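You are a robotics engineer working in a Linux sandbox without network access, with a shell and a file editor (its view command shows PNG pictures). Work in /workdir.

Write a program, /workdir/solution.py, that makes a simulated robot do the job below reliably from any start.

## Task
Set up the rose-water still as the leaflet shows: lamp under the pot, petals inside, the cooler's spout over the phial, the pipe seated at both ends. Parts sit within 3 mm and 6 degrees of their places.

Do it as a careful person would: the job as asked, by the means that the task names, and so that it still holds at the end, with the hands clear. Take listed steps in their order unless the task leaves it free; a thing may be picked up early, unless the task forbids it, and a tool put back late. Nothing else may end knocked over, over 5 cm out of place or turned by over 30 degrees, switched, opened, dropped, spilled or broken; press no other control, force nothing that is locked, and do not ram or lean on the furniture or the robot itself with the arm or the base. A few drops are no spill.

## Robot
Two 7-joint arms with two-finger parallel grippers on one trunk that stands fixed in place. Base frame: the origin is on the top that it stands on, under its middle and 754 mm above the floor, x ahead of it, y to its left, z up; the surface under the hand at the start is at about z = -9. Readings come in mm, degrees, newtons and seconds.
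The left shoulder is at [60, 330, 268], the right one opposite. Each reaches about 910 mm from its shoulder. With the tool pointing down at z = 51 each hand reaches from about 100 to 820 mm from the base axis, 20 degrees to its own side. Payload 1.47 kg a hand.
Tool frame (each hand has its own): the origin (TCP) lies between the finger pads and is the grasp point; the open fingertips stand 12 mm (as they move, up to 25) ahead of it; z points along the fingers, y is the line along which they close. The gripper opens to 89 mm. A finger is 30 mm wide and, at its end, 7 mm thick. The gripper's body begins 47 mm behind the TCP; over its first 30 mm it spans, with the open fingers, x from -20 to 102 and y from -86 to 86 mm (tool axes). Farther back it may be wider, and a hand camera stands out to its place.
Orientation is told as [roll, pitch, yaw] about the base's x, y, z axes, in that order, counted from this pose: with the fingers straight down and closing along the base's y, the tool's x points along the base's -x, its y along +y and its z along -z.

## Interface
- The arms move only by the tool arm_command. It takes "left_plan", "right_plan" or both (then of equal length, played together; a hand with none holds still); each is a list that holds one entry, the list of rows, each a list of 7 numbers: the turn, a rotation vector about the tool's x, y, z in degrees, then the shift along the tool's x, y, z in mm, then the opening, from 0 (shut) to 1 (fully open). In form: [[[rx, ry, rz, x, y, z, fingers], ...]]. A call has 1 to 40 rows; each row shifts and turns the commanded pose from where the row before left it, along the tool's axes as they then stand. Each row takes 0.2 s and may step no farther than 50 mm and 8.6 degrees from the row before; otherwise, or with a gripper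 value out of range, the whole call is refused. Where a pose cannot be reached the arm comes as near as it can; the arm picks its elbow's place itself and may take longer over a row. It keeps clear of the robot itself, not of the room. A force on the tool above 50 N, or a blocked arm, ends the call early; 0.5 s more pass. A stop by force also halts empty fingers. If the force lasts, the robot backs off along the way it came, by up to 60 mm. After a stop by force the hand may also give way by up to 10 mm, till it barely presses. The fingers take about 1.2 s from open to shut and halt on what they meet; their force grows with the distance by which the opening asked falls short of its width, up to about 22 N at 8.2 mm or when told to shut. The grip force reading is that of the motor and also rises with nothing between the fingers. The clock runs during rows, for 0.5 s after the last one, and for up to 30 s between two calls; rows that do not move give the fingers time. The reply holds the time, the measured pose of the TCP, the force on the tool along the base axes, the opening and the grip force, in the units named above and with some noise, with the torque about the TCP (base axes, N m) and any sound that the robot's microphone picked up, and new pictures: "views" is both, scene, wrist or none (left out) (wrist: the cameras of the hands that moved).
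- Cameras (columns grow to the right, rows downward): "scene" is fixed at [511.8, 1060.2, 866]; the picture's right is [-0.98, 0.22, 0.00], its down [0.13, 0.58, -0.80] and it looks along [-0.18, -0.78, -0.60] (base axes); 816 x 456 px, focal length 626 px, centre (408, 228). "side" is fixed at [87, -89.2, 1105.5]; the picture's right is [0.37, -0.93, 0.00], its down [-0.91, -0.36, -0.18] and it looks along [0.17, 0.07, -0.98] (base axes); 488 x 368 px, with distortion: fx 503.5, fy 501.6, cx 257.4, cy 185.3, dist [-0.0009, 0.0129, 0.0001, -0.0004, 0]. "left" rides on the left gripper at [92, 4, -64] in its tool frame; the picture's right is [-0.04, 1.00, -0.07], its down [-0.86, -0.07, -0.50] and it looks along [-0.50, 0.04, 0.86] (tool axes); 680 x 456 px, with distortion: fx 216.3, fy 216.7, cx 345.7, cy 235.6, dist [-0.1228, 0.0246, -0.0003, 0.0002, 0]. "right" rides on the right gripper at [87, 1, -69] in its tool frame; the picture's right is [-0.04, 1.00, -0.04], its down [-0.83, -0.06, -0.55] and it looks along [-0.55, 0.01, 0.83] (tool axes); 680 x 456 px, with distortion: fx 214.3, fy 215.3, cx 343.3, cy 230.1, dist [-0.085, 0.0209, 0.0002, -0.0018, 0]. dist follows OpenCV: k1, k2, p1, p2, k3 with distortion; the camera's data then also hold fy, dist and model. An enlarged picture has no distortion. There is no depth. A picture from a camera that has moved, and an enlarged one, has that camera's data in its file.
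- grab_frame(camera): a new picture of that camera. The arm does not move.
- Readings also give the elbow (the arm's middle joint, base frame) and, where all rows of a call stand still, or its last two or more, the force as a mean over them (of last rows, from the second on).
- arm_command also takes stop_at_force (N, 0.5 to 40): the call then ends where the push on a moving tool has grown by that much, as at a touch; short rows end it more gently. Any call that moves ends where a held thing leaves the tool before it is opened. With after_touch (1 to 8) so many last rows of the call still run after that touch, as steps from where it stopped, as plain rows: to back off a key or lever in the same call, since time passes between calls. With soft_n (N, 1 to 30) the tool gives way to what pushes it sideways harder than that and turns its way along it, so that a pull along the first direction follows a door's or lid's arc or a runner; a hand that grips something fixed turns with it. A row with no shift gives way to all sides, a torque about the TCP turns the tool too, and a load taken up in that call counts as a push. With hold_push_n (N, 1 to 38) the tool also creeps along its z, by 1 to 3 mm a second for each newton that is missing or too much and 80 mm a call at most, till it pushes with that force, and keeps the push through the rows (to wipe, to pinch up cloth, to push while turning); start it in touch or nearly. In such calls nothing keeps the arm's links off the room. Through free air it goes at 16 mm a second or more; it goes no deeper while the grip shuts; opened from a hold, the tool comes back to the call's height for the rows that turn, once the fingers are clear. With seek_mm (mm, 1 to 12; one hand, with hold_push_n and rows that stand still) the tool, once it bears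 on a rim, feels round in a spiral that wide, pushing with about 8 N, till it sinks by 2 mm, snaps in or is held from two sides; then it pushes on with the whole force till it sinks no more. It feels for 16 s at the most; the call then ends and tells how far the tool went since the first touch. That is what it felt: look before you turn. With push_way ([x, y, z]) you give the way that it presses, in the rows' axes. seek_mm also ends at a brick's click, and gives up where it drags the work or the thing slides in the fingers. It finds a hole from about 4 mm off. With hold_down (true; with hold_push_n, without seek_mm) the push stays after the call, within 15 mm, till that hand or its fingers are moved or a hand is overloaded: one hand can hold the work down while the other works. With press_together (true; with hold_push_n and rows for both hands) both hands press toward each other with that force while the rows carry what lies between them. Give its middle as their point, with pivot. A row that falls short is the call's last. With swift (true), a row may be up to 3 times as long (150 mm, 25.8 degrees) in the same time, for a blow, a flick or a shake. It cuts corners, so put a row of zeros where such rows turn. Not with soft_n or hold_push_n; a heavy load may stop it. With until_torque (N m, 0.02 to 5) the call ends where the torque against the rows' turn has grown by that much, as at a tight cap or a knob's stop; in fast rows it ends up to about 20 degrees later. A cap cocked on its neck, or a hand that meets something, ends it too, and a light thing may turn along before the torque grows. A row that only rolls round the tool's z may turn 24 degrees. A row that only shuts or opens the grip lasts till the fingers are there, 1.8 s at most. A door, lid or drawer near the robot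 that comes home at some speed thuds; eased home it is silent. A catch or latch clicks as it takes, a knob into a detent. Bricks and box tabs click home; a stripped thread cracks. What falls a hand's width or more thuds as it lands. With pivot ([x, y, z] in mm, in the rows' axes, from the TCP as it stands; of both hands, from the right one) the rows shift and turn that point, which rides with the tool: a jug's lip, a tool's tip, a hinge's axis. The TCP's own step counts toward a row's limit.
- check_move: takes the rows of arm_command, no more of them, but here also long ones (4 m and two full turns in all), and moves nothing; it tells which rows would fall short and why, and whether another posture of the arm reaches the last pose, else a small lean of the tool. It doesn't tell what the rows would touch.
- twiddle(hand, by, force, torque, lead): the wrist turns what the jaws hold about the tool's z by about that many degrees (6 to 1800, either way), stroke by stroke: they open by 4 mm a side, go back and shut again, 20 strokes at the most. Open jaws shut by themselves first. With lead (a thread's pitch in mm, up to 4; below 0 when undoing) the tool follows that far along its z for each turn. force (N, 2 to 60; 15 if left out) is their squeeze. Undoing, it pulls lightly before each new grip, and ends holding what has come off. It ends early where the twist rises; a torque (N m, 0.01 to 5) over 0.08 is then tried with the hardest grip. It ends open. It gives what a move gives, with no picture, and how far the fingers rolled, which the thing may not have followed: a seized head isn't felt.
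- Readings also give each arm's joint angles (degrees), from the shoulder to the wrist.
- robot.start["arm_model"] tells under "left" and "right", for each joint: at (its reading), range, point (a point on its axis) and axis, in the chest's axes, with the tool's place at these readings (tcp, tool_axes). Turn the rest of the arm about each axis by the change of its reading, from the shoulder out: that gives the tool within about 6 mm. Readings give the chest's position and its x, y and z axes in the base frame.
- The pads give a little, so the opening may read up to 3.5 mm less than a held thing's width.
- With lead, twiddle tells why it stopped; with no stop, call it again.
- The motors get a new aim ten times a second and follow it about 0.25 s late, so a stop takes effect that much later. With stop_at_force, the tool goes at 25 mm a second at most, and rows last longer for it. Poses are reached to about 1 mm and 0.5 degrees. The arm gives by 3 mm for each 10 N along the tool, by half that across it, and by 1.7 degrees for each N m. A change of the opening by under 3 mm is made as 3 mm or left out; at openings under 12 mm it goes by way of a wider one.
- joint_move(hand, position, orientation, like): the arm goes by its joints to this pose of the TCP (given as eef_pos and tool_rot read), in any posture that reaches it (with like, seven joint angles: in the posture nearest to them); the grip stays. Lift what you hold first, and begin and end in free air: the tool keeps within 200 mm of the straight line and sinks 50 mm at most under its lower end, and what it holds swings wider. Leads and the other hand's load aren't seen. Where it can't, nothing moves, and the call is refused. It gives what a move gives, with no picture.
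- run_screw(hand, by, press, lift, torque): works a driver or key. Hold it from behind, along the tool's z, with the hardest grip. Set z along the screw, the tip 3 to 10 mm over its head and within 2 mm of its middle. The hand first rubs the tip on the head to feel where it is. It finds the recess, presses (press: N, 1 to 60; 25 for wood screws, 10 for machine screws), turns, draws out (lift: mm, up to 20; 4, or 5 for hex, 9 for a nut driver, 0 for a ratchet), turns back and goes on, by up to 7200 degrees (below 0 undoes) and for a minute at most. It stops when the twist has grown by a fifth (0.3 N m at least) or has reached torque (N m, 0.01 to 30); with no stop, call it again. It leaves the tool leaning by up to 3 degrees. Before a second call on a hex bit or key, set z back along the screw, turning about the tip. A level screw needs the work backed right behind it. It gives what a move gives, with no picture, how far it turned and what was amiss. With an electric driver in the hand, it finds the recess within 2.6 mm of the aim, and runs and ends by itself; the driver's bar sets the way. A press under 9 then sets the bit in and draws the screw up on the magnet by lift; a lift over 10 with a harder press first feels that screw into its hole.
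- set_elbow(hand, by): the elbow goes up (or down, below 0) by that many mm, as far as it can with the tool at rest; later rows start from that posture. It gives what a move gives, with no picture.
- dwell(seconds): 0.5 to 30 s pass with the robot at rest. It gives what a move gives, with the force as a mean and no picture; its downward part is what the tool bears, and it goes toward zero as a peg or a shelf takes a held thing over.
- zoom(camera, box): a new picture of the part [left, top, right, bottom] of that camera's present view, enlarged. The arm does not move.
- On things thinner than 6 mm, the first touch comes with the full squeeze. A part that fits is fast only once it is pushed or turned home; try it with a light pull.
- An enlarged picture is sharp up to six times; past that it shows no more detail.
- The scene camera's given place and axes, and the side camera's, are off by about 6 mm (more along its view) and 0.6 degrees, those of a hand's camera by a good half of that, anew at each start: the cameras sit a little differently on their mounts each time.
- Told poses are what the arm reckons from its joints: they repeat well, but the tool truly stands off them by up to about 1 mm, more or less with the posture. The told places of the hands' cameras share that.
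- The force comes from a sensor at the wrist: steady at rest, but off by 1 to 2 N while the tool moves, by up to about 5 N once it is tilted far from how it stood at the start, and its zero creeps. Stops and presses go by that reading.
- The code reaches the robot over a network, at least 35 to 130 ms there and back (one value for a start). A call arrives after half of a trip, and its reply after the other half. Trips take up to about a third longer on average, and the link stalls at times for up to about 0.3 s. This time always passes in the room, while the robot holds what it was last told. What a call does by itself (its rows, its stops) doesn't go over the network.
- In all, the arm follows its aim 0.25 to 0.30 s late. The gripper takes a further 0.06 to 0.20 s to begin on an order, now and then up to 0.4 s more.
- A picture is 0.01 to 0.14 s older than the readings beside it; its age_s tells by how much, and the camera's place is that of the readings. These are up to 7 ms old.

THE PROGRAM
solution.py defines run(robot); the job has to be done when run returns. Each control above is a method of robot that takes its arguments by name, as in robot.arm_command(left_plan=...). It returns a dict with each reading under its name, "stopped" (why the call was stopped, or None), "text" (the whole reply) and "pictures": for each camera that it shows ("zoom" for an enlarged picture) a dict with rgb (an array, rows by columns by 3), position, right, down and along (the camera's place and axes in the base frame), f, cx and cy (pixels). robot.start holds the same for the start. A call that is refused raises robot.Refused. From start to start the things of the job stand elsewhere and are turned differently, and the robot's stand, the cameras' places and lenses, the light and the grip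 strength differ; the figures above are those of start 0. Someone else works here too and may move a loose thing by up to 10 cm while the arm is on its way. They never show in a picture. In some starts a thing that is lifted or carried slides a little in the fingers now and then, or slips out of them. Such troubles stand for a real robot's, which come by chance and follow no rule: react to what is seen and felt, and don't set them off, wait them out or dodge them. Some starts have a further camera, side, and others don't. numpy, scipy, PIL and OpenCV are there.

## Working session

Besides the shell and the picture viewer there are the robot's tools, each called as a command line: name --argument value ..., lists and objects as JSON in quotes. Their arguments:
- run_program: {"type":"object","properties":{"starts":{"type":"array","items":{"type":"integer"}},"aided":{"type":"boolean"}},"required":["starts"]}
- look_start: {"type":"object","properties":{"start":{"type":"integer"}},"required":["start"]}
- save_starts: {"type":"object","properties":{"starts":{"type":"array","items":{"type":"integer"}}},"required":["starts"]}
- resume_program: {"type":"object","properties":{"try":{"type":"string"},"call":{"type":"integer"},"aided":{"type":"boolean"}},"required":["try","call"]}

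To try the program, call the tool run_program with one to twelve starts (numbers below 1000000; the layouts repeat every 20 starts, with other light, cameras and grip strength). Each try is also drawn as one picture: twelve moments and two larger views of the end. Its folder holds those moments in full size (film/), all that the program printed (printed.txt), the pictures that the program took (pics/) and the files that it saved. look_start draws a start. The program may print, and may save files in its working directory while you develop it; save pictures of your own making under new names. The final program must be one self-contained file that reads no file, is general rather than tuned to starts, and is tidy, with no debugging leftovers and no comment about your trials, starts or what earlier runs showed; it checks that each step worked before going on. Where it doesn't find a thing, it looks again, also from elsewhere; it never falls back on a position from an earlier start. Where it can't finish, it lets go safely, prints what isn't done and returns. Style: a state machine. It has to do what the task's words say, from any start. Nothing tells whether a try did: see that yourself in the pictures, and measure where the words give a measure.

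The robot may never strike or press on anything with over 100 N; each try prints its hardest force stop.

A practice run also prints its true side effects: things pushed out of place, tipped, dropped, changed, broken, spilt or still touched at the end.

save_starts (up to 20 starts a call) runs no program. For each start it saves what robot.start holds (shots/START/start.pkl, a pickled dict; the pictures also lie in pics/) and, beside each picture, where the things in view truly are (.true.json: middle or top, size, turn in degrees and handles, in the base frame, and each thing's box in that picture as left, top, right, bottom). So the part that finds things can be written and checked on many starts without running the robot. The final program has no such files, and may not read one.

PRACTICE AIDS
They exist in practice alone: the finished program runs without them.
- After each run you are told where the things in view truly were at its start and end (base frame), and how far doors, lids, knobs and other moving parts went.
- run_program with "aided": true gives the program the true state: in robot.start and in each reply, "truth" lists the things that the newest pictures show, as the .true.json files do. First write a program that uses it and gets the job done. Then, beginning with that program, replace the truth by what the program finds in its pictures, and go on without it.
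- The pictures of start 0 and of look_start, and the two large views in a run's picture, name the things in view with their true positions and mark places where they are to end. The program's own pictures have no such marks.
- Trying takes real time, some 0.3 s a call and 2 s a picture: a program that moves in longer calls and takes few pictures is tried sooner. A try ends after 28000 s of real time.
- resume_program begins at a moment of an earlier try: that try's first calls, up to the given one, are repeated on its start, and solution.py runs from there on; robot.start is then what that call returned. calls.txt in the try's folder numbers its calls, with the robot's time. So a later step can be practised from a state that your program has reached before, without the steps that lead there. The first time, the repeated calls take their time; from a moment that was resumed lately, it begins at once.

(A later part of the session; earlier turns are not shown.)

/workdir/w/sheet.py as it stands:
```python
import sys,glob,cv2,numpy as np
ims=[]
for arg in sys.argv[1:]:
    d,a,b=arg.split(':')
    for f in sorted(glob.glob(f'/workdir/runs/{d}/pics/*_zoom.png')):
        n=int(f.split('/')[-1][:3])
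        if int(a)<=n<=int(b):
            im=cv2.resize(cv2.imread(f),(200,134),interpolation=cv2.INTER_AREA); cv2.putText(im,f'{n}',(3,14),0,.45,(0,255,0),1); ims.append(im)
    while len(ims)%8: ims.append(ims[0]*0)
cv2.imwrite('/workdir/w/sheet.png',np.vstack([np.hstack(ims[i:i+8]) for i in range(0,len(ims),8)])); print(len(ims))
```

```bash
cd /workdir && wc -l src/*.py && cat src/h_job.py
```

```text
  125 src/a_geom.py
  151 src/b_shape.py
  166 src/c_parts.py
   40 src/c_robot.py
  142 src/d_view.py
  183 src/e_find.py
  166 src/f_arm.py
  245 src/g_plan.py
  667 src/h_job.py
 1885 total


# ---------------------------------------------------------------- the job

NOMINAL_SCALE = 0.95
GLIMPSED, LIKELY, RECOGNISED, CERTAIN = 0.3, 0.45, 0.6, 0.75     # how much of an outline has to match
LEAFLET_ORDER = ("lamp", "phial", "pot", "basket", "dome", "cooler", "pipe")
SEARCH_ORDER = ("stand", "pot", "cooler", "dome", "phial", "basket", "lamp", "pipe")
SWEEPS = ((310, (210, 250)), (400, (300, 330)), (250, (260, 300)))    # distance ahead, half of what is framed
SLIDES = [(0, (1, 0.4, 1, 0.6, 1, 1.5), 4), (0, (4, 0.4, 4, 2, 7, 1.5), 14),        # in the hand: sag, spread, reach
          *((sag, (5, 1, 4, 4, 8, 3), 16) for sag in (0, 8, 16, 24))]
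PECKS = ((0, 0), (-1.3, 0), (1.3, 0), (-0.7, 1.2), (-0.7, -1.2), (-2.4, 0), (2.4, 0))     # toward and across the camera
SEATED_MM = 2.5
MOST_PUSHES = 4
MOST_VISITS = 16                                  # to any one state for any one part


class State(Enum):
    """Each part goes from CHOOSE to CHECK; one that lies awkwardly goes by PUSH_FREE or by SET_ASIDE and PUT_DOWN."""
    PREPARE = auto()
    SURVEY = auto()
    CHOOSE = auto()
    LOCATE = auto()
    APPROACH = auto()
    GRASP = auto()
    CARRY = auto()
    SEAT = auto()
    CHECK = auto()
    PUSH_FREE = auto()
    SET_ASIDE = auto()
    PUT_DOWN = auto()
    INSPECT = auto()
    RECOVER = auto()
    FINISH = auto()
    DONE = auto()


class Job:
    """The state machine: each state is a method that returns the next state or raises a Setback."""

    def __init__(self, robot):
        self.arms = [Arm(robot, "left"), Arm(robot, "right")]
        self.mishaps = (Setback, robot.Refused, LookupError, ValueError)
        self.kinds = {kind.name: kind.scaled(NOMINAL_SCALE) for kind in still_kinds()}
        self.things = {}          # where each thing was last seen, unless it is lost or in the hand
        self.ruled_out = {name: [] for name in self.kinds}
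        self.sweeps = cycle(SWEEPS)
        self.random = np.random.default_rng(0)
        self.table = 0.0
        self.placed = set()
        self.visits = Counter()           # by part and state
        self.approaches = Counter()       # by part and arm
        self.parked = set()
        self.name, self.arm = "stand", self.arms[0]       # the part in turn and the arm at work
        self.grasp, self.width = None, 0.0                # the tool's pose on that part, and its width there
        self.load = None                                  # the part as it sits in the hand
        self.riders = []                                  # the parts that it carries along
        self.resting_places = []                          # where it could be set down
        self.seat_tries = 0                               # how often it may yet go to its seat in this grasp
        self.in_doubt = False                             # whether things have proved not to be where they were seen

    def run(self):
        state = State.PREPARE
        while state is not State.DONE:
            self.visits[self.name, state] += 1
            if self.visits[self.name, state] > MOST_VISITS:
                state = State.FINISH
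            try:
                state = getattr(self, "do_" + state.name.lower())()
            except self.mishaps as problem:
                print(f"{self.name}: {problem}")
                state = State.RECOVER

    # ---- what is known

    @property
    def kind(self):
        return self.kinds[self.name]

    @property
    def setbacks(self):
        return self.visits[self.name, State.RECOVER]

    @property
    def missing(self):
        return [name for name in SEARCH_ORDER if name not in self.things and name not in self.placed]

    @property
    def waiting(self):
        return [name for name in LEAFLET_ORDER if name not in self.placed]

    @property
    def built(self):
        return ["stand"] + [name for name in LEAFLET_ORDER if name in self.placed]

    @property
    def holding(self):
        return self.load is not None and self.arm.width > 4

    @property
    def edge_on(self):
        """Whether the load is flat and shows the hand's own camera only its edge."""
        return self.kind.flat and abs(self.load.pose.R[1, 1]) > 0.7

    @property
    def other_arm(self):
        return self.arms[self.arm is self.arms[0]]

    def whim(self):
        """A chance cost that grows with the setbacks, so that a choice that fails is not made for ever."""
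        return self.random.uniform(0, 2 * min(self.setbacks, 4))

    def others(self, name=None):
        return [thing for other, thing in self.things.items() if other != name]

    def room(self, without=None):
        return Room(self.things.values(), without, self.arms, self.table, self.in_doubt)

    def seat_of(self, name):
        """Where a part belongs, going by the things that it rests on."""
        kind = self.kinds[name]
        carriers = [self.things[carrier] for carrier in kind.rests_on]
        if len(carriers) == 1:
            return carriers[0].pose @ Pose(t=kind.seat - carriers[0].kind.seat)
        high, low = (c.pose((kind.seat - c.kind.seat) * Z + kind.entry * Z) for c in carriers)
        along = unit(low - high)
        across = unit(np.cross(Z, along))
        return Pose(np.c_[along, across, np.cross(along, across)], (high + low) / 2 - kind.entry * Z)

    def seated(self, name, slack=0.0):
        thing = self.things[name]
        if not all(carrier in self.things for carrier in thing.kind.rests_on):
            return False
        off = self.seat_of(name).inv @ thing.pose
        middle = thing.kind.shape.skin[:, 2].max() / 2 * Z
        angle = off.tilt if thing.kind.round else norm(turn_vector(off.R))
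        return norm(off(middle) - middle) < SEATED_MM + slack and angle < thing.kind.askew * (1 + slack)

    # ---- moving

    def overhead(self, arm, tool):
        """The pose at travelling height above a tool pose, moved in or out if it has to be."""
        height = min(tool.t[2], lowest(hand_boxes(FULL_OPENING), tool) + 45)
        top = tool.shifted(max(self.room().travel_height - height, 0) * Z)
        out = (top.t - arm.shoulder) * (1, 1, 0)
        tops = [top.shifted(unit(out) * np.sign(400 - norm(out)) * shift) for shift in range(0, 121, 20)]
        return next((pose for pose in tops if arm.posture(pose)[1] < 4), top)

    def rise(self, arm):
        """Lifts an empty hand over everything, by the most direct way that the arm can follow."""
        top = self.overhead(arm, arm.tool)
        if top.t[2] > arm.tool.t[2] + 3:
            ways = self.room().ways_up(arm, top)
            direct = next(ways)
            arm.move(next(filter(arm.can_follow, chain([direct], ways)), direct))
            require(arm.tool.t[2] > top.t[2] - 25, "the hand does not get up out of the way")

    def park(self, arm):
        if arm not in self.parked:
            self.rise(arm)
            if arm.swing(arm.aloft(72)):
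                self.parked.add(arm)

    def travel(self, arm, tool):
        """Brings an empty hand over everything to a pose, with the other arm out of the way."""
        self.arm = arm
        self.park(self.other_arm)
        self.parked.discard(arm)
        self.rise(arm)
        top = self.overhead(arm, tool)
        if not (arm.swing(top) or arm.swing(arm.aloft(-20)) and arm.swing(top)):
            return False
        if norm(top.t - tool.t) > 1:
            descent = [tool.shifted(min(50, top.t[2] - tool.t[2]) * Z), tool]
            if arm.can_follow(descent):
                arm.move(descent)
        return arm.is_at(tool)

    def carry_over(self, tool, ceiling=np.inf):
        """Carries the load to just above a tool pose, if it can end under the ceiling."""
        routes = self.room().routes(self.arm, self.load, tool)
        route = next((route for route in routes if route[-1].t[2] < ceiling and self.arm.can_follow(route)), None)
        stopped = route and self.arm.follow(route, step=30)
        if stopped:
            self.turn_back(f"the carry was {stopped}")
        return bool(route) and self.arm.is_at(route[-1])

    def turn_back(self, problem):
        """Gives up a carry: the load is to go back to where it came from, high over everything."""
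        self.seat_tries, self.in_doubt = 0, True
        self.resting_places = self.resting_places[-1:] + self.resting_places
        raise Setback(problem)

    def note_taken(self):
        """The part in turn is in the hand, with whatever rests on it."""
        self.riders = [name for name in self.things
                       if self.kinds[name].rests_on == (self.name,) and self.seated(name, slack=15)]
        thing, *_ = [self.things.pop(name) for name in [self.name] + self.riders]
        self.load = Thing(self.kind, self.arm.tool.inv @ thing.pose)
        if self.name == "pipe":
            self.things.setdefault("holder", Thing(self.kinds["holder"], thing.pose))

    def note_left(self, pose):
        """The load has left the hand for this pose."""
        self.things[self.name], self.load = Thing(self.kind, pose), None
        for name in self.riders:
            self.things[name] = Thing(self.kinds[name], self.seat_of(name))

    def let_go(self):
        self.arm.set_opening(self.arm.width + 2 * RELEASE_GAP + 1)
        self.note_left(self.arm.tool @ self.load.pose)
        self.arm.move([self.arm.tool.shifted(20 * way_out(self.arm.tool))], step=8)
        self.arm.move([self.arm.tool.shifted(45 * way_out(self.arm.tool))])

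    # ---- looking

    def views_of(self, points, margin=0.0):
        """Two views of some points from well apart; after setbacks, from elsewhere than before."""
        room, middle = self.room(), (points.min(0) + points.max(0)) / 2
        frame = points + margin * unit(points - middle)
        options, views = [], []
        for arm, offset in product(self.arms, np.vstack([r * spokes(12) for r in (80, 140, 200)])):
            tool = arm.viewpoint(middle, offset, room.travel_height)
            cost = room.view_cost(arm, tool)
            if cost < np.inf:
                options.append((cost + ((norm(offset) - 140) / 50) ** 2 + self.whim(), arm, tool))

        def rating(option):
            cost, arm, tool = option
            sight = tool(arm.mount.t) - middle
            breadth = np.ptp(points @ unit(np.cross(sight, Z))) / norm(np.ptp(points[:, :2], axis=0))
            parallax = angle_between(sight, views[0].camera.t - middle) if views else 50
            return cost - 4 * breadth + (max(0, 50 - parallax) / 10) ** 2 + (arm is not self.arm) * (1 + 4 * len(views))

        while len(views) < 2:
            require(options, "no hand gets a view of it")
            options.sort(key=rating)
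            _, arm, tool = options.pop(0)
            if self.travel(arm, tool):
                views.append(arm.look(frame))
        return views

    def find(self, name, views, area, enough, level=-np.inf, ruled_out=()):
        """Searches among the area's points for a part upright, leaning, then lying, till it is found well enough."""
        def ground(step):
            spots = grid(area.min(0), area.max(0), step) + (self.table + 0.6 * BOARD_THICKNESS) * Z
            spots = spots[Delaunay(area[:, :2]).find_simplex(spots[:, :2]) >= 0]
            for thing in self.others():
                for _, corner in thing.kind.shape.boxes:
                    spots[(np.abs(thing.pose.inv(spots)) < corner).all(1), 2] = self.table + corner[2]
            return np.maximum(spots, (-np.inf, -np.inf, level))

        kind, best = self.kinds[name], (None, 0.0)
        for stances in ([np.eye(3)], ry([14]) if kind.round else [], kind.lying):
            if len(stances) and best[1] < enough:
                found = search(kind, stances, views, self.others(name), ground, ruled_out)
                best = max(best, found, key=lambda pair: pair[1])
        return best

    def pin_down(self, thing):
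        """Looks from close by at where a part is thought to be; keeps its exact pose or forgets it."""
        name = thing.kind.name
        self.things[name] = thing
        views, others = self.views_of(thing.points, margin=30), self.others(name)
        best = refine(thing, views, others, (3, 3, 3, 4, 4, 4), 10)
        for level in [-np.inf] + [z for z in [thing.points[:, 2].min()] if z > self.table + 25]:
            if best[1] < 0.8:
                found = self.find(name, views, thing.middle + 55 * spokes(8), CERTAIN, level)
                best = max(best, found, key=lambda pair: pair[1])
        thing, score = best
        if thing.kind.spout and score >= LIKELY:
            thing, shown = with_spout(thing, views, others)
            thing, score = refine(thing, views, others, (1, 1, 1, 1, 1, 2), 4) if shown >= LIKELY else (thing, 0)
        self.things[name] = thing
        if score < RECOGNISED:
            del self.things[name]
        return views

    def set_stand(self, pose):
        """Notes where the stand is, or that it is lost, along with the parts that are seated on it."""
        for name in self.built:
            self.things.pop(name, None)
            if pose:
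                self.things[name] = Thing(self.kinds[name], pose @ Pose(t=self.kinds[name].seat))

    def measure_stand(self, seen):
        """Finds the stand's exact pose, and with it the table's height and the size of the whole kit."""
        self.set_stand(Pose(rz(heading(seen.pose.R[:, 0])), seen.pose.t))
        stand, growth = self.things["stand"], 0.025 * (not self.placed)
        views = self.views_of(stand.points)
        x, quality = match(stand, views, self.others("stand"), (3, 3, 5, 0.1, 0.1, 1.5, growth), 12)
        if quality >= RECOGNISED:
            self.kinds = {name: kind.scaled(1 + x[6]) for name, kind in self.kinds.items()}
            self.table = nudged(stand, x).t[2]
        self.set_stand(nudged(stand, x) if quality >= RECOGNISED else None)

    def update(self, name, views, spread, reach):
        """Fits a known thing to new views; tells whether it is still there."""
        if name == "stand":
            spread = np.multiply(spread, (1, 1, 1, 0.1, 0.1, 0.5))
        thing, quality = refine(self.things[name], views, self.others(name), spread, reach, self.load)
        if quality >= LIKELY:
            self.things[name] = thing
        return quality >= LIKELY

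    def look_around(self):
        """A wide view, in which the things in plain sight have to be where they were."""
        def gone(name, share, least):
            thing, others = self.things[name], self.others(name)
            return (in_plain_view(thing, [view], others) > share
                    and refine(thing, [view], others, (3, 3, 3, 4, 4, 4), 8)[1] < least)

        view = self.arm.look()
        require(not gone("stand", 0.45, (GLIMPSED + LIKELY) / 2), "the stand seems to have moved")
        for name in self.waiting:
< truncated lines 326-397 >
... """The directions in which the part in turn can slide without shoving a board or leaving the table."""
        thing = self.things[self.name]
        sole = thing.points[thing.points[:, 2] < self.table + 0.6 * BOARD_THICKNESS]
        bare = table_top(self.views_of(thing.points, margin=500), self.table)
        free = cKDTree(np.vstack([bare, thing.points])[:, :2])
        return [way for way in spokes(16) if (free.query((sole + PUSH_STROKE * way)[:, :2])[0] < 18).all()]

    def plans(self):
        """Goals, arms, grasps and widths: first those that serve the seat, then those that lead somewhere handier."""
        thing, room, seat = self.things[self.name], self.room(self.name), self.seat_of(self.name)
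        handy = (place for place in self.resting_places if room.picks(self.arms, Thing(self.kind, place), seat))
        offered = set()

        def rating(pick):
            cost, arm, *_ = pick
            return cost + self.approaches[self.name, arm] ** 2 + self.whim()

        def fresh(picks):
            for _, arm, grasp, width in picks:
                key = (arm, *grasp.R.flat, *grasp.t)
                if key not in offered:
                    offered.add(key)
                    yield arm, grasp, width

        for goal in chain([seat], handy, self.resting_places):
            for arms in (self.arms, self.arms[:1], self.arms[1:]):
                picks = sorted(room.picks(arms, thing, goal), key=rating)
                if not picks and arms is self.arms:
                    break
                yield from ((goal, *pick) for pick in islice(fresh(picks), 5))

    # ---- states

    def do_prepare(self):
        """Calibrates each hand's camera on its own fingers."""
        for arm in self.arms + self.arms:
            self.park(arm)
        for arm in self.arms:
            views = []
            for y, opening in ((60, 30), (200, 60), (340, FULL_OPENING)):
                spot = np.array([380 - 15 * self.setbacks, y * arm.side, 0])
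                self.travel(arm, arm.viewpoint(spot, 0 * X, 360))
                arm.set_opening(opening)
                views.append(arm.look(arm.tool(pads_shape(arm.width).edges[:, :3])))
            mount, quality = fit_mount(arm.told_mount, views)
            require(quality >= RECOGNISED, f"the {arm.name} camera does not make out its fingers")
            arm.mount = mount
        return State.SURVEY

    def do_survey(self):
        """Sweeps the table with the hand cameras for the missing things, from elsewhere each time."""
        (x, half), views = next(self.sweeps), []
        for arm, y in product(sorted(self.arms, key=lambda arm: arm is not self.arm), (130, 380)):
            middle = np.array([x, y * arm.side, self.table + 30])
            if self.travel(arm, arm.viewpoint(middle, 40 * X, max(360, self.room().travel_height))):
                views.append(arm.look(middle + grid(np.negative(half), half, 100)))
        bare, enough = table_top(views, self.table), CERTAIN if self.setbacks else LIKELY
        area = np.vstack([bare + 30 * way for way in spokes(4)] + [grid(*WORK_AREA * (1, 0.6), 99)])
        for name in self.missing:
            thing, score = self.find(name, views, area, enough, ruled_out=self.ruled_out[name])
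            if name == "stand" and score >= GLIMPSED - 0.02 * len(self.placed):
                self.measure_stand(thing)
            elif score >= RECOGNISED:
                self.things[name] = thing
            elif score >= GLIMPSED:
                self.pin_down(thing)
            require("stand" in self.things, "cannot find the stand")
            self.ruled_out[name] = self.ruled_out[name][-2:] + [thing.middle] if thing and name in self.missing else []
        if self.name in self.missing:
            self.pin_down(Thing(self.kind, self.seat_of(self.name)))
        require(not self.missing, f"cannot find: {', '.join(self.missing)}")
        return State.CHOOSE

    def do_choose(self):
        """Turns to the leaflet's first step that is not done."""
        self.name = self.waiting[0] if self.waiting else "stand"
        if self.missing:
            return State.SURVEY
        return State.LOCATE if self.waiting else State.INSPECT

    def do_locate(self):
        """Measures the part in turn, which may be in its seat already."""
        views = self.pin_down(self.things[self.name])
        require(self.name in self.things, "it is no longer where it was")
        if self.seated(self.name, slack=6):
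            for name in self.kind.rests_on:
                require(self.update(name, views, (2, 2, 2, 1, 1, 1), 8), f"the {name} is not where it was")
        covered = self.kind.covered_by in self.placed
        if self.seated(self.name, slack=0.5 * covered):
            self.placed.add(self.name)
            return State.CHOOSE
        require(not covered, f"it is out of place under the {self.kind.covered_by}")
        self.resting_places = resting_places(self.things[self.name], self.free_spots(self.look_around()), self.arms)
        return State.APPROACH

    def do_approach(self):
        """Hovers over the grasp of the first plan that the arm can carry out."""
        thing = self.things[self.name]
        for goal, arm, self.grasp, self.width in self.plans():
            tool = thing.pose @ self.grasp
            lift = thing.points[:, 2].max() + 35 - lowest(gripper_boxes(self.width), tool)
            self.rise(self.arm)
            arm.set_opening(self.width + 2 * GRASP_GAP)
            if self.travel(arm, tool.shifted(lift * way_out(tool))) and arm.can_follow([tool]):
                self.approaches[self.name, arm] += 1
                self.seat_tries = 0 if goal in self.resting_places else 2
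                self.resting_places = sorted(self.resting_places, key=lambda place: place is not goal) + [thing.pose]
                return State.GRASP
        lies_low = thing.points[:, 2].min() < self.table + 25
        require(lies_low and self.visits[self.name, State.PUSH_FREE] < MOST_PUSHES, "no hand can take it where it is")
        return State.PUSH_FREE

    def do_grasp(self):
        """Closes in on the part with a fresh look before each stage, takes it and lifts it."""
        arm = self.arm
        self.look_around()
        for step in (5, 2):
            thing = self.things[self.name]
            there = self.update(self.name, [arm.look(thing.points)], (2, 2, 1, 1, 1, 1.5), 8)
            tool = self.things[self.name].pose @ self.grasp
            require(there and norm(tool.t - thing.pose(self.grasp.t)) < 5, "it has moved")
            lined_up = tool.shifted((arm.tool.t - tool.t) @ way_out(tool) * way_out(tool))
            touched = arm.follow([lined_up, tool], step=step, stop_at_force=6)
            require(arm.is_at(tool), "the fingers have met something" if touched else "the hand does not get to it")
            if touched:
                arm.move([arm.tool.shifted(way_out(tool))])
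        arm.set_opening(0)
        require(abs(arm.width - self.width) < 5, "the fingers missed it")
        self.note_taken()
        arm.move([arm.tool.shifted(25 * Z)], step=6)
        if not self.look_at_load() or norm(self.load.pose(self.grasp.t)) > 8:
            return State.PUT_DOWN
        return State.CARRY if self.seat_tries else State.SET_ASIDE

    def do_carry(self):
        """Brings the part over its seat, and measures the seat from beside it and from there."""
        arm, room, views = self.arm, self.room(), []
        self.seat_tries -= 1
        self.park(self.other_arm)
        for cost, tool in room.placings(arm, self.load, self.width, self.seat_of(self.name))[:8]:
            if any(arm.can_follow(route + [tool]) for route in room.routes(arm, self.load, tool)):
                break
        else:
            return State.SET_ASIDE
        for beside in vantages(tool, self.kind):
            if room.crowding(arm, beside) < cost + 4 and self.carry_over(beside, ceiling=tool.t[2] + 165):
                views.append(self.look_at_seat())
        require(self.carry_over(tool), "the hand does not get over the seat")
        views.append(self.look_at_seat())
        for name in self.kind.rests_on:
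            if not self.update(name, views, (1.5, 1.5, 1.5, 1, 1, 1), 6):
                self.turn_back(f"the {name} is not where it was")
        if self.edge_on:
            self.post_lookout(tool)
        return State.SEAT

    def do_seat(self):
        """Lowers the part in stages and lets go; where it lands on the seat's rim, it tries a little to one side."""
        arm, seat = self.arm, self.seat_of(self.name)
        up, hover = seat.R[:, 2], self.kind.entry + 11

        def above(height, aside=(0, 0)):
            tool = tool_for(self.load.pose, seat, arm.tool.R if self.kind.round else None)
            return tool.shifted(height * up + rz(facing(tool))[:, :2] @ aside)

        def height():
            return (arm.tool(self.load.pose.t) - seat.t) @ up

        def look():
            require(self.look_at_load(over_seat=True), "cannot see how it sits in the hand")
            require(norm(turn_vector(arm.tool.R.T @ above(0).R)) < 12, "it has turned in the hand")

        look()
        arm.move([above(max(height(), hover)), above(hover)], step=5, stop_at_force=5)
        for aside in np.roll(PECKS, self.edge_on, axis=1):
            look()
            if not self.edge_on:
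                view = self.look_at_seat(90 if self.kind.flat else 60)
                for name in self.kind.rests_on:
                    self.update(name, [view], (0.6, 0.6, 0.2, 0, 0, 0), 3)
                seat = self.seat_of(self.name)
            for gap in (7, 3):
                arm.move([above(self.kind.entry + gap, aside)], step=2, stop_at_force=4)
            arm.follow([above(-7, aside)], step=1.5, stop_at_force=self.kind.push)
            require(self.holding, "it has left the hand")
            if height() < 2.2:
                require(height() > -5, "it has missed its seat")
                self.let_go()
                return State.CHECK
            arm.move([arm.tool.shifted(max(hover - height(), 0) * up)], step=4)
        raise Setback("it does not sink into its seat")

    def do_push_free(self):
        """Eases a part that no hand can clasp out of its corner with the shut fingers."""
        thing = self.things[self.name]
        pushes = self.room(self.name).pushes(thing, self.open_ways())
        for _, arm, start, end in sorted(pushes, key=lambda push: push[0] + self.whim())[:15]:
            lift = thing.points[:, 2].max() + 35 - lowest(gripper_boxes(0), start)
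            if self.travel(arm, start.shifted(lift * way_out(start))) and arm.can_follow([start, end]):
                arm.set_opening(0)
                arm.move([start], step=5, stop_at_force=5)
                require(arm.is_at(start), "the hand does not get to it")
                arm.follow([end], step=2, stop_at_force=6)
                self.things[self.name] = Thing(self.kind, thing.pose.shifted(0.8 * (arm.tool.t - start.t)))
                arm.move([arm.tool.shifted((start.t - arm.tool.t) / 3)], step=5)
                return State.LOCATE
        raise Setback("no hand can take it or push it where it is")

    def do_set_aside(self):
        """Carries the part over the first resting place that the hand gets to."""
        for place in self.resting_places:
            for _, tool in self.room().placings(self.arm, self.load, self.width, place)[:6]:
                if self.carry_over(tool) and self.arm.can_follow([tool]):
                    return State.PUT_DOWN
        raise Setback("the hand does not get to a free place")

    def do_put_down(self):
        """Lowers the part straight down till it bears on something, and lets go."""
        arm = self.arm
        on_table = arm.tool.shifted((self.table - arm.tool(self.load.points)[:, 2].min()) * Z)
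        if not arm.follow([on_table.shifted(20 * Z)], step=5, stop_at_force=5):
            arm.follow([on_table.shifted(-8 * Z)], step=1.5, stop_at_force=5)
        self.let_go()
        return State.INSPECT

    def do_check(self):
        """A look from where the hand has drawn back to; in doubt, or if its turn matters, it is located afresh."""
        thing = self.things[self.name]
        view = self.arm.look(np.vstack([thing.points, thing.middle + 60 * spokes(8)]))
        require(self.update(self.name, [view], (1.5, 1.5, 1.5, 2, 2, 2), 6) and self.seated(self.name),
                "it does not seem to sit in its place")
        if thing.kind.spout:
            return State.LOCATE
        self.placed.add(self.name)
        return State.CHOOSE

    def do_inspect(self):
        """Looks over what is built so far, and takes off the list what is not in its place."""
        self.in_doubt = False
        if "stand" in self.missing:
            return State.CHOOSE
        views = self.views_of(np.vstack([self.things[name].points for name in self.built]))
        in_sight = [name for name in self.built[1:] if in_plain_view(self.things[name], views, self.others(name)) > 0.5]
        found = [name for name in ["stand"] + in_sight if self.update(name, views, (2, 2, 2, 2, 2, 2), 8)]
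        if "stand" not in found:
            self.set_stand(None)
            raise Setback("the stand is not where it was")
        for name in reversed(in_sight):
            if not (self.seated(name, slack=0.5) if name in found else self.kinds[name].covered_by in self.placed):
                self.placed.remove(name)
        return State.CHOOSE if self.waiting else State.FINISH

    def do_recover(self):
        """Lifts a part that is still held and tries again; otherwise frees the hand and looks at what happened."""
        arm = self.arm
        if self.holding:
            arm.move([arm.tool.shifted(np.clip(self.room().travel_height - arm.tool.t[2], 0, 25) * Z)], step=6)
            return State.CARRY if self.look_at_load() and self.seat_tries else State.SET_ASIDE
        if self.load:
            fallen, seat = Thing(self.kind, arm.tool @ self.load.pose), self.seat_of(self.name)
            below = fallen.pose.shifted((self.table + BOARD_THICKNESS - fallen.points[:, 2].min()) * Z)
            self.note_left(seat if norm((below.t - seat.t)[:2]) < 30 else below)
        arm.set_opening(max(arm.opening, arm.width + 2 * RELEASE_GAP))
        self.rise(arm)
        return State.PREPARE if any(arm.mount is arm.told_mount for arm in self.arms) else State.INSPECT

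    def do_finish(self):
        """Puts down what is still held, clears the hands and tells what is left undone."""
        for step in (self.do_set_aside, self.do_put_down):
            with suppress(*self.mishaps):
                if self.holding:
                    step()
        for arm in self.arms:
            with suppress(*self.mishaps):
                self.park(arm)
        print(f"Not done, not in place: {', '.join(self.waiting)}." if self.waiting else "The still is set up.")
        return State.DONE


def run(robot):
    Job(robot).run()
```

```bash
cd /workdir && python3 w/sheet.py 057_start486775:89:320
```

```text
40
```

View /workdir/w/sheet.png

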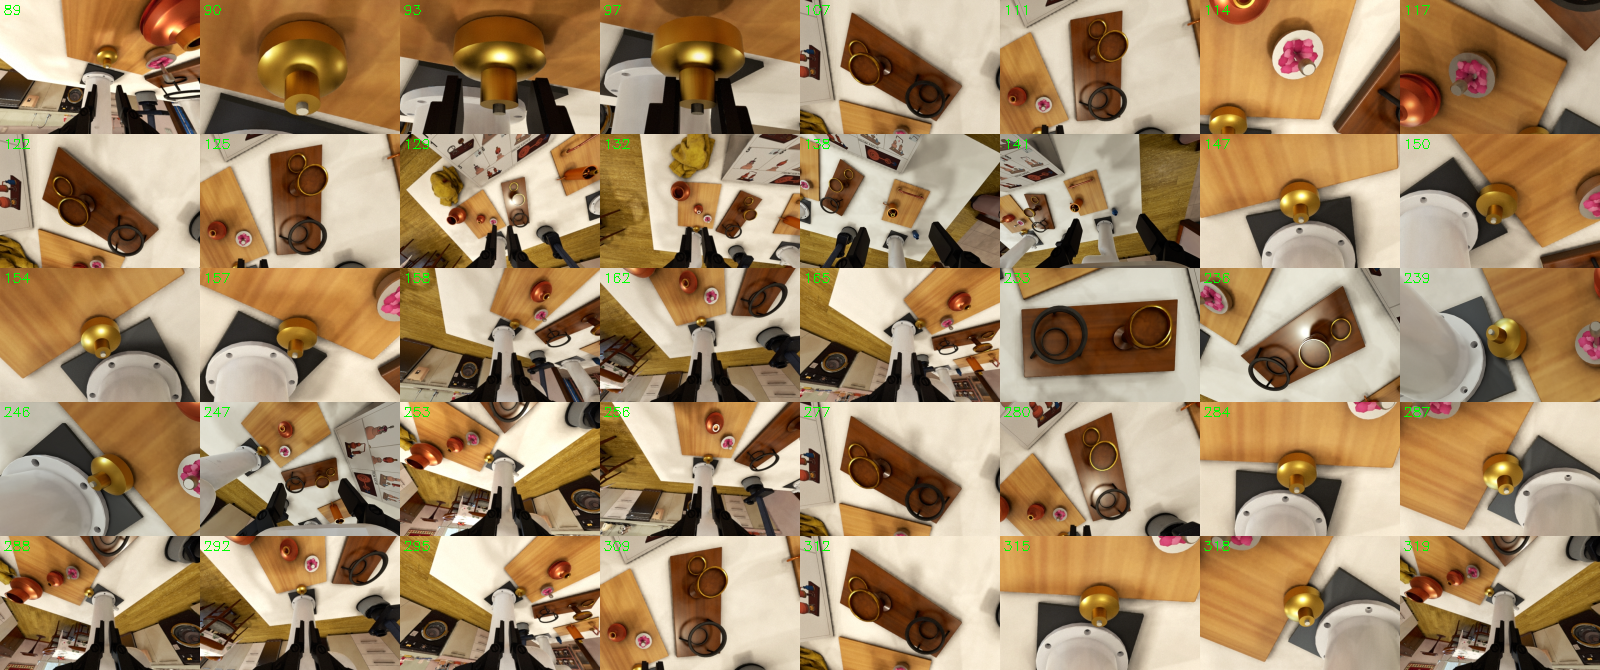

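```bash
cd /workdir && cat src/g_plan.py src/c_robot.py
```

```text
# ---------------------------------------------------------------- planning

BOARD_THICKNESS = 8.0
CARRY_HEIGHT = 45.0       # of a load above the table, which clears the holders on the boards
GRASP_GAP, RELEASE_GAP, CARRY_GAP = 8.0, 4.0, 16.0
LOAD_GAP = 30.0           # round a carried part, which may sag in the fingers
LEANS = (0, 10, 18, 26, 35, 45, 60, 75, 90, 103, 120)
COLUMN_ROOM = 105.0       # round the axis of an arm's base, where the robot begins to hold its gripper back
PUSH_STROKE = 75.0
MAST_FOOT_TOP = np.array([-10.0, 0, 130])


def hand_boxes(width):
    return np.concatenate([gripper_boxes(min(width, FULL_OPENING)), HAND_BOXES])


def way_out(tool):
    """The direction nearest to straight up in which the pads slide off what lies between them."""
    closing = tool.R[:, 1]
    return unit(Z - closing[2] * closing) if abs(closing[2]) < 0.7 else -tool.R[:, 2]


def lean_cost(lean):
    return min((lean / 12) ** 2, 5 + lean / 10)


def ways_round(kind, spot, up):
    """Turns that take a hand from above to the ways in which it can clasp a part at a spot."""
    if not kind.flat:
        return rz(heading(up) + np.arange(0, 360, 15))
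    origins, axes = kind.shape.cones[:, :3], kind.shape.cones[:, 3:6]
    along_tube = turn_onto(X, axes[norm(np.cross(spot - origins, axes)).argmin()])
    return [along_tube @ rx(roll) @ rz(spin) for roll in (0, 90, -90) for spin in (0, 180)]


def grasps(thing, lean):
    """Tool poses in the part's axes that clasp one of its grips at that lean, with the width and a cost."""
    kind, up = thing.kind, thing.pose.R[2]
    across, depth, _ = grid((-11, 2), (11, 20), 0.5).T       # where on the pads the grip may lie
    for rank, (height, reach, width, aside) in enumerate(kind.grips):
        spot = height * Z + aside * X
        above_floor = 0.85 * (thing.pose(spot)[2] - thing.points[:, 2].min())
        corner = (PAD_HALF_WIDTH, width / 2 + GRASP_GAP + PAD_THICKNESS)
        for spun, sign in product(ways_round(kind, spot, up), {lean, -lean}):
            R = spun @ ry(sign) @ FINGERS_DOWN
            if up @ R[:, 2] > -0.4 or abs(up @ R[:, 1]) > 0.55:
                continue
            hold = np.minimum(depth, PAD_HALF_WIDTH - np.abs(across))
            for normal, room in ((R[2] * (1, 0, 1), reach), (up @ R, above_floor)):
                hold[np.abs(normal[:2]) @ corner + across * normal[0] + depth * abs(normal[2]) > room] = 0
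            best = np.argmax(hold - 0.1 * np.abs(across) + 0.01 * depth)
            if hold[best] > 2.4:
                contact = across[best] * X + (tip_reach(width) - depth[best]) * Z
                spout_hidden = bool(kind.spout) and R[0] @ (X - Z) < 0
                cost = 2 * rank + lean_cost(lean) + 6 * abs(up @ R[:, 1]) + 5 * spout_hidden
                yield Pose(R, spot - R @ contact), width, cost


def tool_for(load, goal, near):
    """The tool pose that puts the load at the goal; a part whose spin is free keeps the tool near `near`."""
    if near is None:
        return goal @ load.inv
    R = turn_onto(near @ load.R[:, 2], goal.R[:, 2]) @ near
    return Pose(R, goal.t - R @ load.t)


def facing(tool):
    """The heading of the hand's camera side."""
    return heading(tool.R[:, 0] + np.cross(Z, tool.R[:, 1]))


def vantages(tool, kind):
    """Poses beside a placing from which the hand's camera sees the seat past the load."""
    if kind.flat:
        offsets = ((0, 50), (0, -50))
    else:
        offsets = ((-65, 0),) if tool.R[2, 2] < -0.75 else ((-45, 70), (-45, -70))
    return [tool.shifted(rz(facing(tool))[:, :2] @ offset) for offset in offsets]


def resting_places(thing, spots, arms):
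    """Poses on the spots: upright, or else on edge or lying as the thing does, with its top toward the nearer arm."""
    places, tilt = [Pose(t=spot) for spot in spots if not thing.kind.flat], thing.pose.tilt
    tilts = [halfway for halfway in thing.kind.halfway if halfway < tilt - 15] + [tilt]
    for new_tilt, spot in product(tilts, spots if tilt > 30 else []):
        inward = min((arm.shoulder - spot for arm in arms), key=norm)
        R = rz(heading(inward)) @ ry(new_tilt - tilt) @ rz(-heading(thing.pose.R[:, 2])) @ thing.pose.R
        turned = Thing(thing.kind, Pose(R))
        places.append(Pose(R, spot - np.r_[turned.middle[:2], turned.points[:, 2].min()]))
    return places


class Room:
    """What a hand has to keep clear of, and the grasps, placings and routes that do so."""

    def __init__(self, things, without, arms, table, in_doubt):
        self.table, self.arms = table, arms
        everything = np.vstack([thing.points for thing in things] + [table * Z])
        self.things = np.vstack([thing.points for thing in things if thing.kind.name != without] + [table * Z])
        posts = [MAST_FOOT_TOP + r * spokes(30) for r in (30, 58)]
        posts += [arm.shoulder + 62 * spokes(30) + z * Z for arm in arms for z in (-160, -40, 80, 200)]
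        beyond = grid((0, -700), (200, 700), 14)     # the leaflet leans back behind the parts
        for y in np.unique(beyond[:, 1]):
            row = beyond[:, 1] == y
            front = everything[np.abs(everything[:, 1] - y) < 120, 0].max(initial=WORK_DEPTH)
            beyond[row] += front * X + (table + 1.4 * beyond[row, :1]) * Z
        self.points = np.vstack([self.things, beyond] + posts)
        self.travel_height = max(table + 250, self.things[:, 2].max() + 85)
        self.carry_height = self.things[:, 2].max() + LOAD_GAP if in_doubt else table + CARRY_HEIGHT

    def near(self, tool):
        return self.points[norm((self.points - tool(-60 * Z))[:, :2]) < 220]

    def cost(self, arm, tool, width):
        """How awkward it is to stand at the pose and to leave it; infinite where it cannot be done."""
        up, boxes = way_out(tool), hand_boxes(width)
        if tool.R[2, 2] > 0.15 or lowest(HAND_BOXES, tool) < self.table + BOARD_THICKNESS + 8:
            return np.inf
        joints, strain = arm.posture(tool)
        if joints is None or self.brushes(arm, joints):
            return np.inf
        points = self.near(tool)
        tightness = next((penalty for margin, penalty in ((9, 0), (5, 0.7), (2.5, 2.5), (1, 6))
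                          if headroom(boxes, tool, points, margin, up) >= 0), np.inf)
        if tightness == np.inf:
            return np.inf
        strain = max([strain] + [arm.posture(tool.shifted(rise * up))[1] for rise in (45, 90)])
        from_column = norm((tool(corners(gripper_boxes(width))) - arm.shoulder)[:, :2]).min()
        return tightness + strain + self.crowding(arm, tool) + (max(0, COLUMN_ROOM - from_column) / 8) ** 2

    def brushes(self, arm, joints):
        """Whether the forearm or the wrist comes too near the table or a thing."""
        forearm = np.linspace(*arm.skeleton(joints)[1:], 8)
        return min(norm(self.things[::4, None] - forearm).min(), forearm[:, 2].min() - self.table) < 75

    def crowding(self, arm, tool):
        """A cost for coming near the other arm's shoulder."""
        rival = next(other.shoulder for other in self.arms if other is not arm)
        return (max(0, 260 - norm((tool([0 * Z, 40 * X, -FLANGE_TO_TCP * Z]) - rival)[:, :2]).min()) / 25) ** 2

    def view_cost(self, arm, tool):
        """The same for a viewpoint, which is best near the arm and has to stay well in front of the mast."""
        if min(tool.t[0], tool(-FLANGE_TO_TCP * Z)[0]) < 120:
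            return np.inf
        return self.cost(arm, tool, FULL_OPENING) + (norm(tool.t - arm.shoulder) / 400) ** 2

    def placings(self, arm, load, width, goal):
        """Costs and tool poses that put a load (a thing in the tool's frame) at the goal, best first."""
        spins = rz(np.arange(0, 360, 15)) @ goal.R @ load.pose.R.T if self.spin_is_free(load.kind, goal) else [None]
        tools = [tool_for(load.pose, goal, near) for near in spins]
        rated = [(self.cost(arm, tool, width + 2 * RELEASE_GAP), tool) for tool in tools]
        return sorted((pair for pair in rated if pair[0] < np.inf), key=lambda pair: pair[0])

    def spin_is_free(self, kind, goal):
        """A round part may stand turned any way, and so may any part that is only stood on the table."""
        return goal.tilt < 20 and (kind.round or not kind.flat and goal.t[2] < self.table + 2 * BOARD_THICKNESS)

    def picks(self, arms, thing, goal):
        """Costs, arms, grasps and widths by which a thing gets to its goal."""
        found, at_goal, any_spin = [], {}, self.spin_is_free(thing.kind, goal)
        for lean, arm in product(LEANS, arms):
            if sum(cost < lean_cost(lean) + 1 for cost, *_ in found) > 5:
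                break
            for grasp, width, cost in grasps(thing, lean):
                tool, opening = thing.pose @ grasp, width + 2 * GRASP_GAP
                cost += self.cost(arm, tool, opening) + (norm(thing.middle - arm.shoulder) / 400) ** 2
                if cost == np.inf or headroom(hand_boxes(opening), tool, thing.points, 0.2, way_out(tool)) < 0:
                    continue
                key = (arm, width, round(grasp.R[2, 0], 2), round(grasp.t[2]), any_spin or grasp.R.round(2).tobytes())
                if key not in at_goal:
                    placings = self.placings(arm, Thing(thing.kind, grasp.inv), width, goal)
                    at_goal[key] = placings[0][0] if placings else np.inf
                if at_goal[key] < np.inf:
                    found.append((cost + at_goal[key], arm, grasp, width))
        return found

    def pushes(self, thing, ways):
        """Costs, arms, and first and last tool poses of strokes by which shut fingers push a thing into the open."""
        obstacles, found = cKDTree(self.points[:, :2]), []
        handier = unit(0.8 * WORK_DEPTH * X - thing.middle * (1, 0.3, 0))

        def hemmed_in(way):
            passed = thing.points[::10, None] + np.linspace(0.25, 0.75, 3)[:, None] * PUSH_STROKE * way
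            return 40 * np.exp(-obstacles.query(passed[..., :2])[0] / 25).mean()

        for way in (way for way in ways if hemmed_in(way) < hemmed_in(0 * X) + 0.5):
            tip = thing.middle - 10 * Z + (((thing.points - thing.middle) @ way).min() - PAD_HALF_WIDTH - 3) * way
            for arm, side, lean, spin in product(self.arms, range(90, 271, 45), (10, 30, 50), range(0, 360, 90)):
                R = rz(heading(way) + side) @ ry(lean) @ rz(spin) @ FINGERS_DOWN
                stroke = [Pose(R, tip + share * PUSH_STROKE * way - tip_reach(0) * R[:, 2]) for share in (0, 0.5, 1)]
                if headroom(hand_boxes(0), stroke[0], thing.points, 2, way_out(stroke[0])) >= 0:
                    cost = hemmed_in(way) - 5 * way @ handier + max(self.cost(arm, tool, 0) for tool in stroke)
                    found += [(cost, arm, stroke[0], stroke[-1])] * int(cost < np.inf)
        return found

    def ways_up(self, arm, top):
        """Ways for an empty hand up to the height of a pose: the direct one, then clear ones that slant and turn."""
        tool, boxes = arm.tool, hand_boxes(arm.width)
        drawn_back = tool.shifted(min(70, top.t[2] - tool.t[2]) * way_out(tool))
        yield [drawn_back, top]
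        righting = turn_vector(turn_onto(tool.R[:, 2], -Z))
        shifts = np.vstack([0 * X, 50 * spokes(8), 110 * spokes(8)])
        for twist, shift, first in product((0 * Z, righting / 3, 20 * Z, -20 * Z), shifts, (drawn_back, tool)):
            climb = [first.turned(turn(share * twist), first.t).shifted(share * (top.t + shift - first.t))
                     for share in np.linspace(0.05, 1, 20)]
            if all(headroom(boxes, pose, self.near(pose), 3) >= 0 for pose in climb):
                joints, _ = arm.posture(climb[-1])
                if joints is not None and not self.brushes(arm, joints):
                    yield [first, climb[-1]]

    def routes(self, arm, load, goal):
        """Ways to carry a load over a tool pose, the best first; last those that turn the wrist the other way round."""
        a0, a1 = (heading(tool.t - arm.shoulder) for tool in (arm.tool, goal))
        yaw = a1 - a0 + wrap(facing(goal) - a1) - wrap(facing(arm.tool) - a0)
        for spin in [yaw] + [yaw - 360 * np.sign(yaw)] * int(abs(yaw) > 60):
            rated = [self.route(arm, load, goal, spin, bulge) for bulge in (0, 50, 110, -50)]
            yield from (route for _, route in sorted(rated, key=lambda pair: pair[0]))

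    def route(self, arm, load, goal, spin, bulge):
        """The cost and the poses of an arc round the shoulder, just high enough, that ends over the goal."""
        start, skin = arm.tool, load.kind.shape.skin
        load_box, boxes = np.array([[skin.min(0), skin.max(0)]]), hand_boxes(arm.width)
        (r0, a0), (r1, a1) = ((norm(d[:2]), heading(d)) for d in (start.t - arm.shoulder, goal.t - arm.shoulder))
        rest = turn_vector((rz(spin) @ start.R).T @ goal.R)
        count = max(norm(goal.t - start.t) / 13, abs(bulge) / 6.5, abs(spin) / 8, norm(rest) / 6)
        phases = np.linspace(0, np.pi, min(int(count) + 2, 38))
        shares = (1 - np.cos(phases)) / 2
        radii = r0 + shares * (r1 - r0) + bulge * np.sin(phases)
        track = arm.shoulder * (1, 1, 0) + rz(a0 + shares * (a1 - a0)) @ X * radii[:, None]
        level = [Pose(rz(spin * share) @ start.R @ turn(rest * share), spot) for share, spot in zip(shares, track)]
        need = [-min(headroom(boxes, tool, self.near(tool), CARRY_GAP),
                     headroom(load_box, tool @ load.pose, self.near(tool), LOAD_GAP),
                     min(tool(load.points)[:, 2].min(), lowest(boxes, tool)) - self.carry_height)
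                for tool in level]
        need = np.r_[start.t[2], need, goal.t[2]]
        need = np.max([need[:-2], need[1:-1], need[2:]], axis=0)
        heights = np.minimum(np.maximum.accumulate(need), np.maximum.accumulate(need[::-1])[::-1])
        for lift in (0, 50, 100, 150):
            route = [tool.shifted((z + lift) * Z) for tool, z in zip(level, heights)]
            postures, strains = zip(*map(arm.posture, route))
            if not any(self.brushes(arm, joints) for joints in postures if joints is not None):
                break
        return heights.mean() + lift + 0.3 * abs(bulge) + 10 * min(max(strains), 20), route


# ---------------------------------------------------------------- the robot's build

FULL_OPENING = 89.0
PAD_HALF_WIDTH, PAD_THICKNESS = 15.0, 7.0
UPPER_ARM, FOREARM, WRIST = np.array([[52.5, 0, 293], [-77.5, 0, 342.5], [-76, 0, 97]])
FLANGE_TO_TCP = 150.0
HAND_BOXES = np.array([((-40, -52, -250), (40, 52, -70)), ((-56, -19, -122), (-30, 19, -79)),
                       ((70, -32, -100), (117, 32, -52)), ((30, -25, -150), (105, 25, -85))], float)


def tip_reach(width):
    """How far the fingertips stand ahead of the TCP at this opening (parallelogram linkage)."""
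    return np.sqrt(55.0 ** 2 - (width / 2 - 9) ** 2) - 30.0


def gripper_boxes(width):
    """Boxes (low, high) in the tool frame round the pads, their links and the palm."""
    y, tip = width / 2, tip_reach(width)
    finger = np.array([((-15, y, tip - 39), (15, y + 7.2, tip)),
                       ((-11, y + 7, tip - 42), (11, y + 14, tip - 9)),
                       ((-15, y + 2, tip - 54), (15, y + 20, tip - 37)),
                       ((-15, 13, -60), (15, y + 19, tip - 46)),
                       ((-9, y + 15, tip - 90), (9, y + 33, tip - 45)),
                       ((-9, y + 30, tip - 90), (9, min(y + 54, 86), tip - 54))])
    mirrored = finger * (1, 0, 1) - finger[:, ::-1] * Y
    return np.concatenate([finger, mirrored, [((-26, -53, -200), (26, 53, -46))]])


def pads_shape(width):
    """The edges of the two pads that the hand's camera sees against the room."""
    shape, tip = Shape(0.8), tip_reach(width)
    for side in (1, -1):
        inner, outer = side * width / 2, side * (width / 2 + PAD_THICKNESS)
        for a, b in (((-15, inner, tip - 5), (-15, inner, tip - 30)), ((-11, inner, tip), (11, inner, tip)),
                     ((13.8, inner, tip - 1.2), (13.8, outer, tip - 1.2)),
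                     ((15, outer, tip - 4), (15, outer, tip - 12))):
            shape.line(a, b, X, X)
    return shape
```

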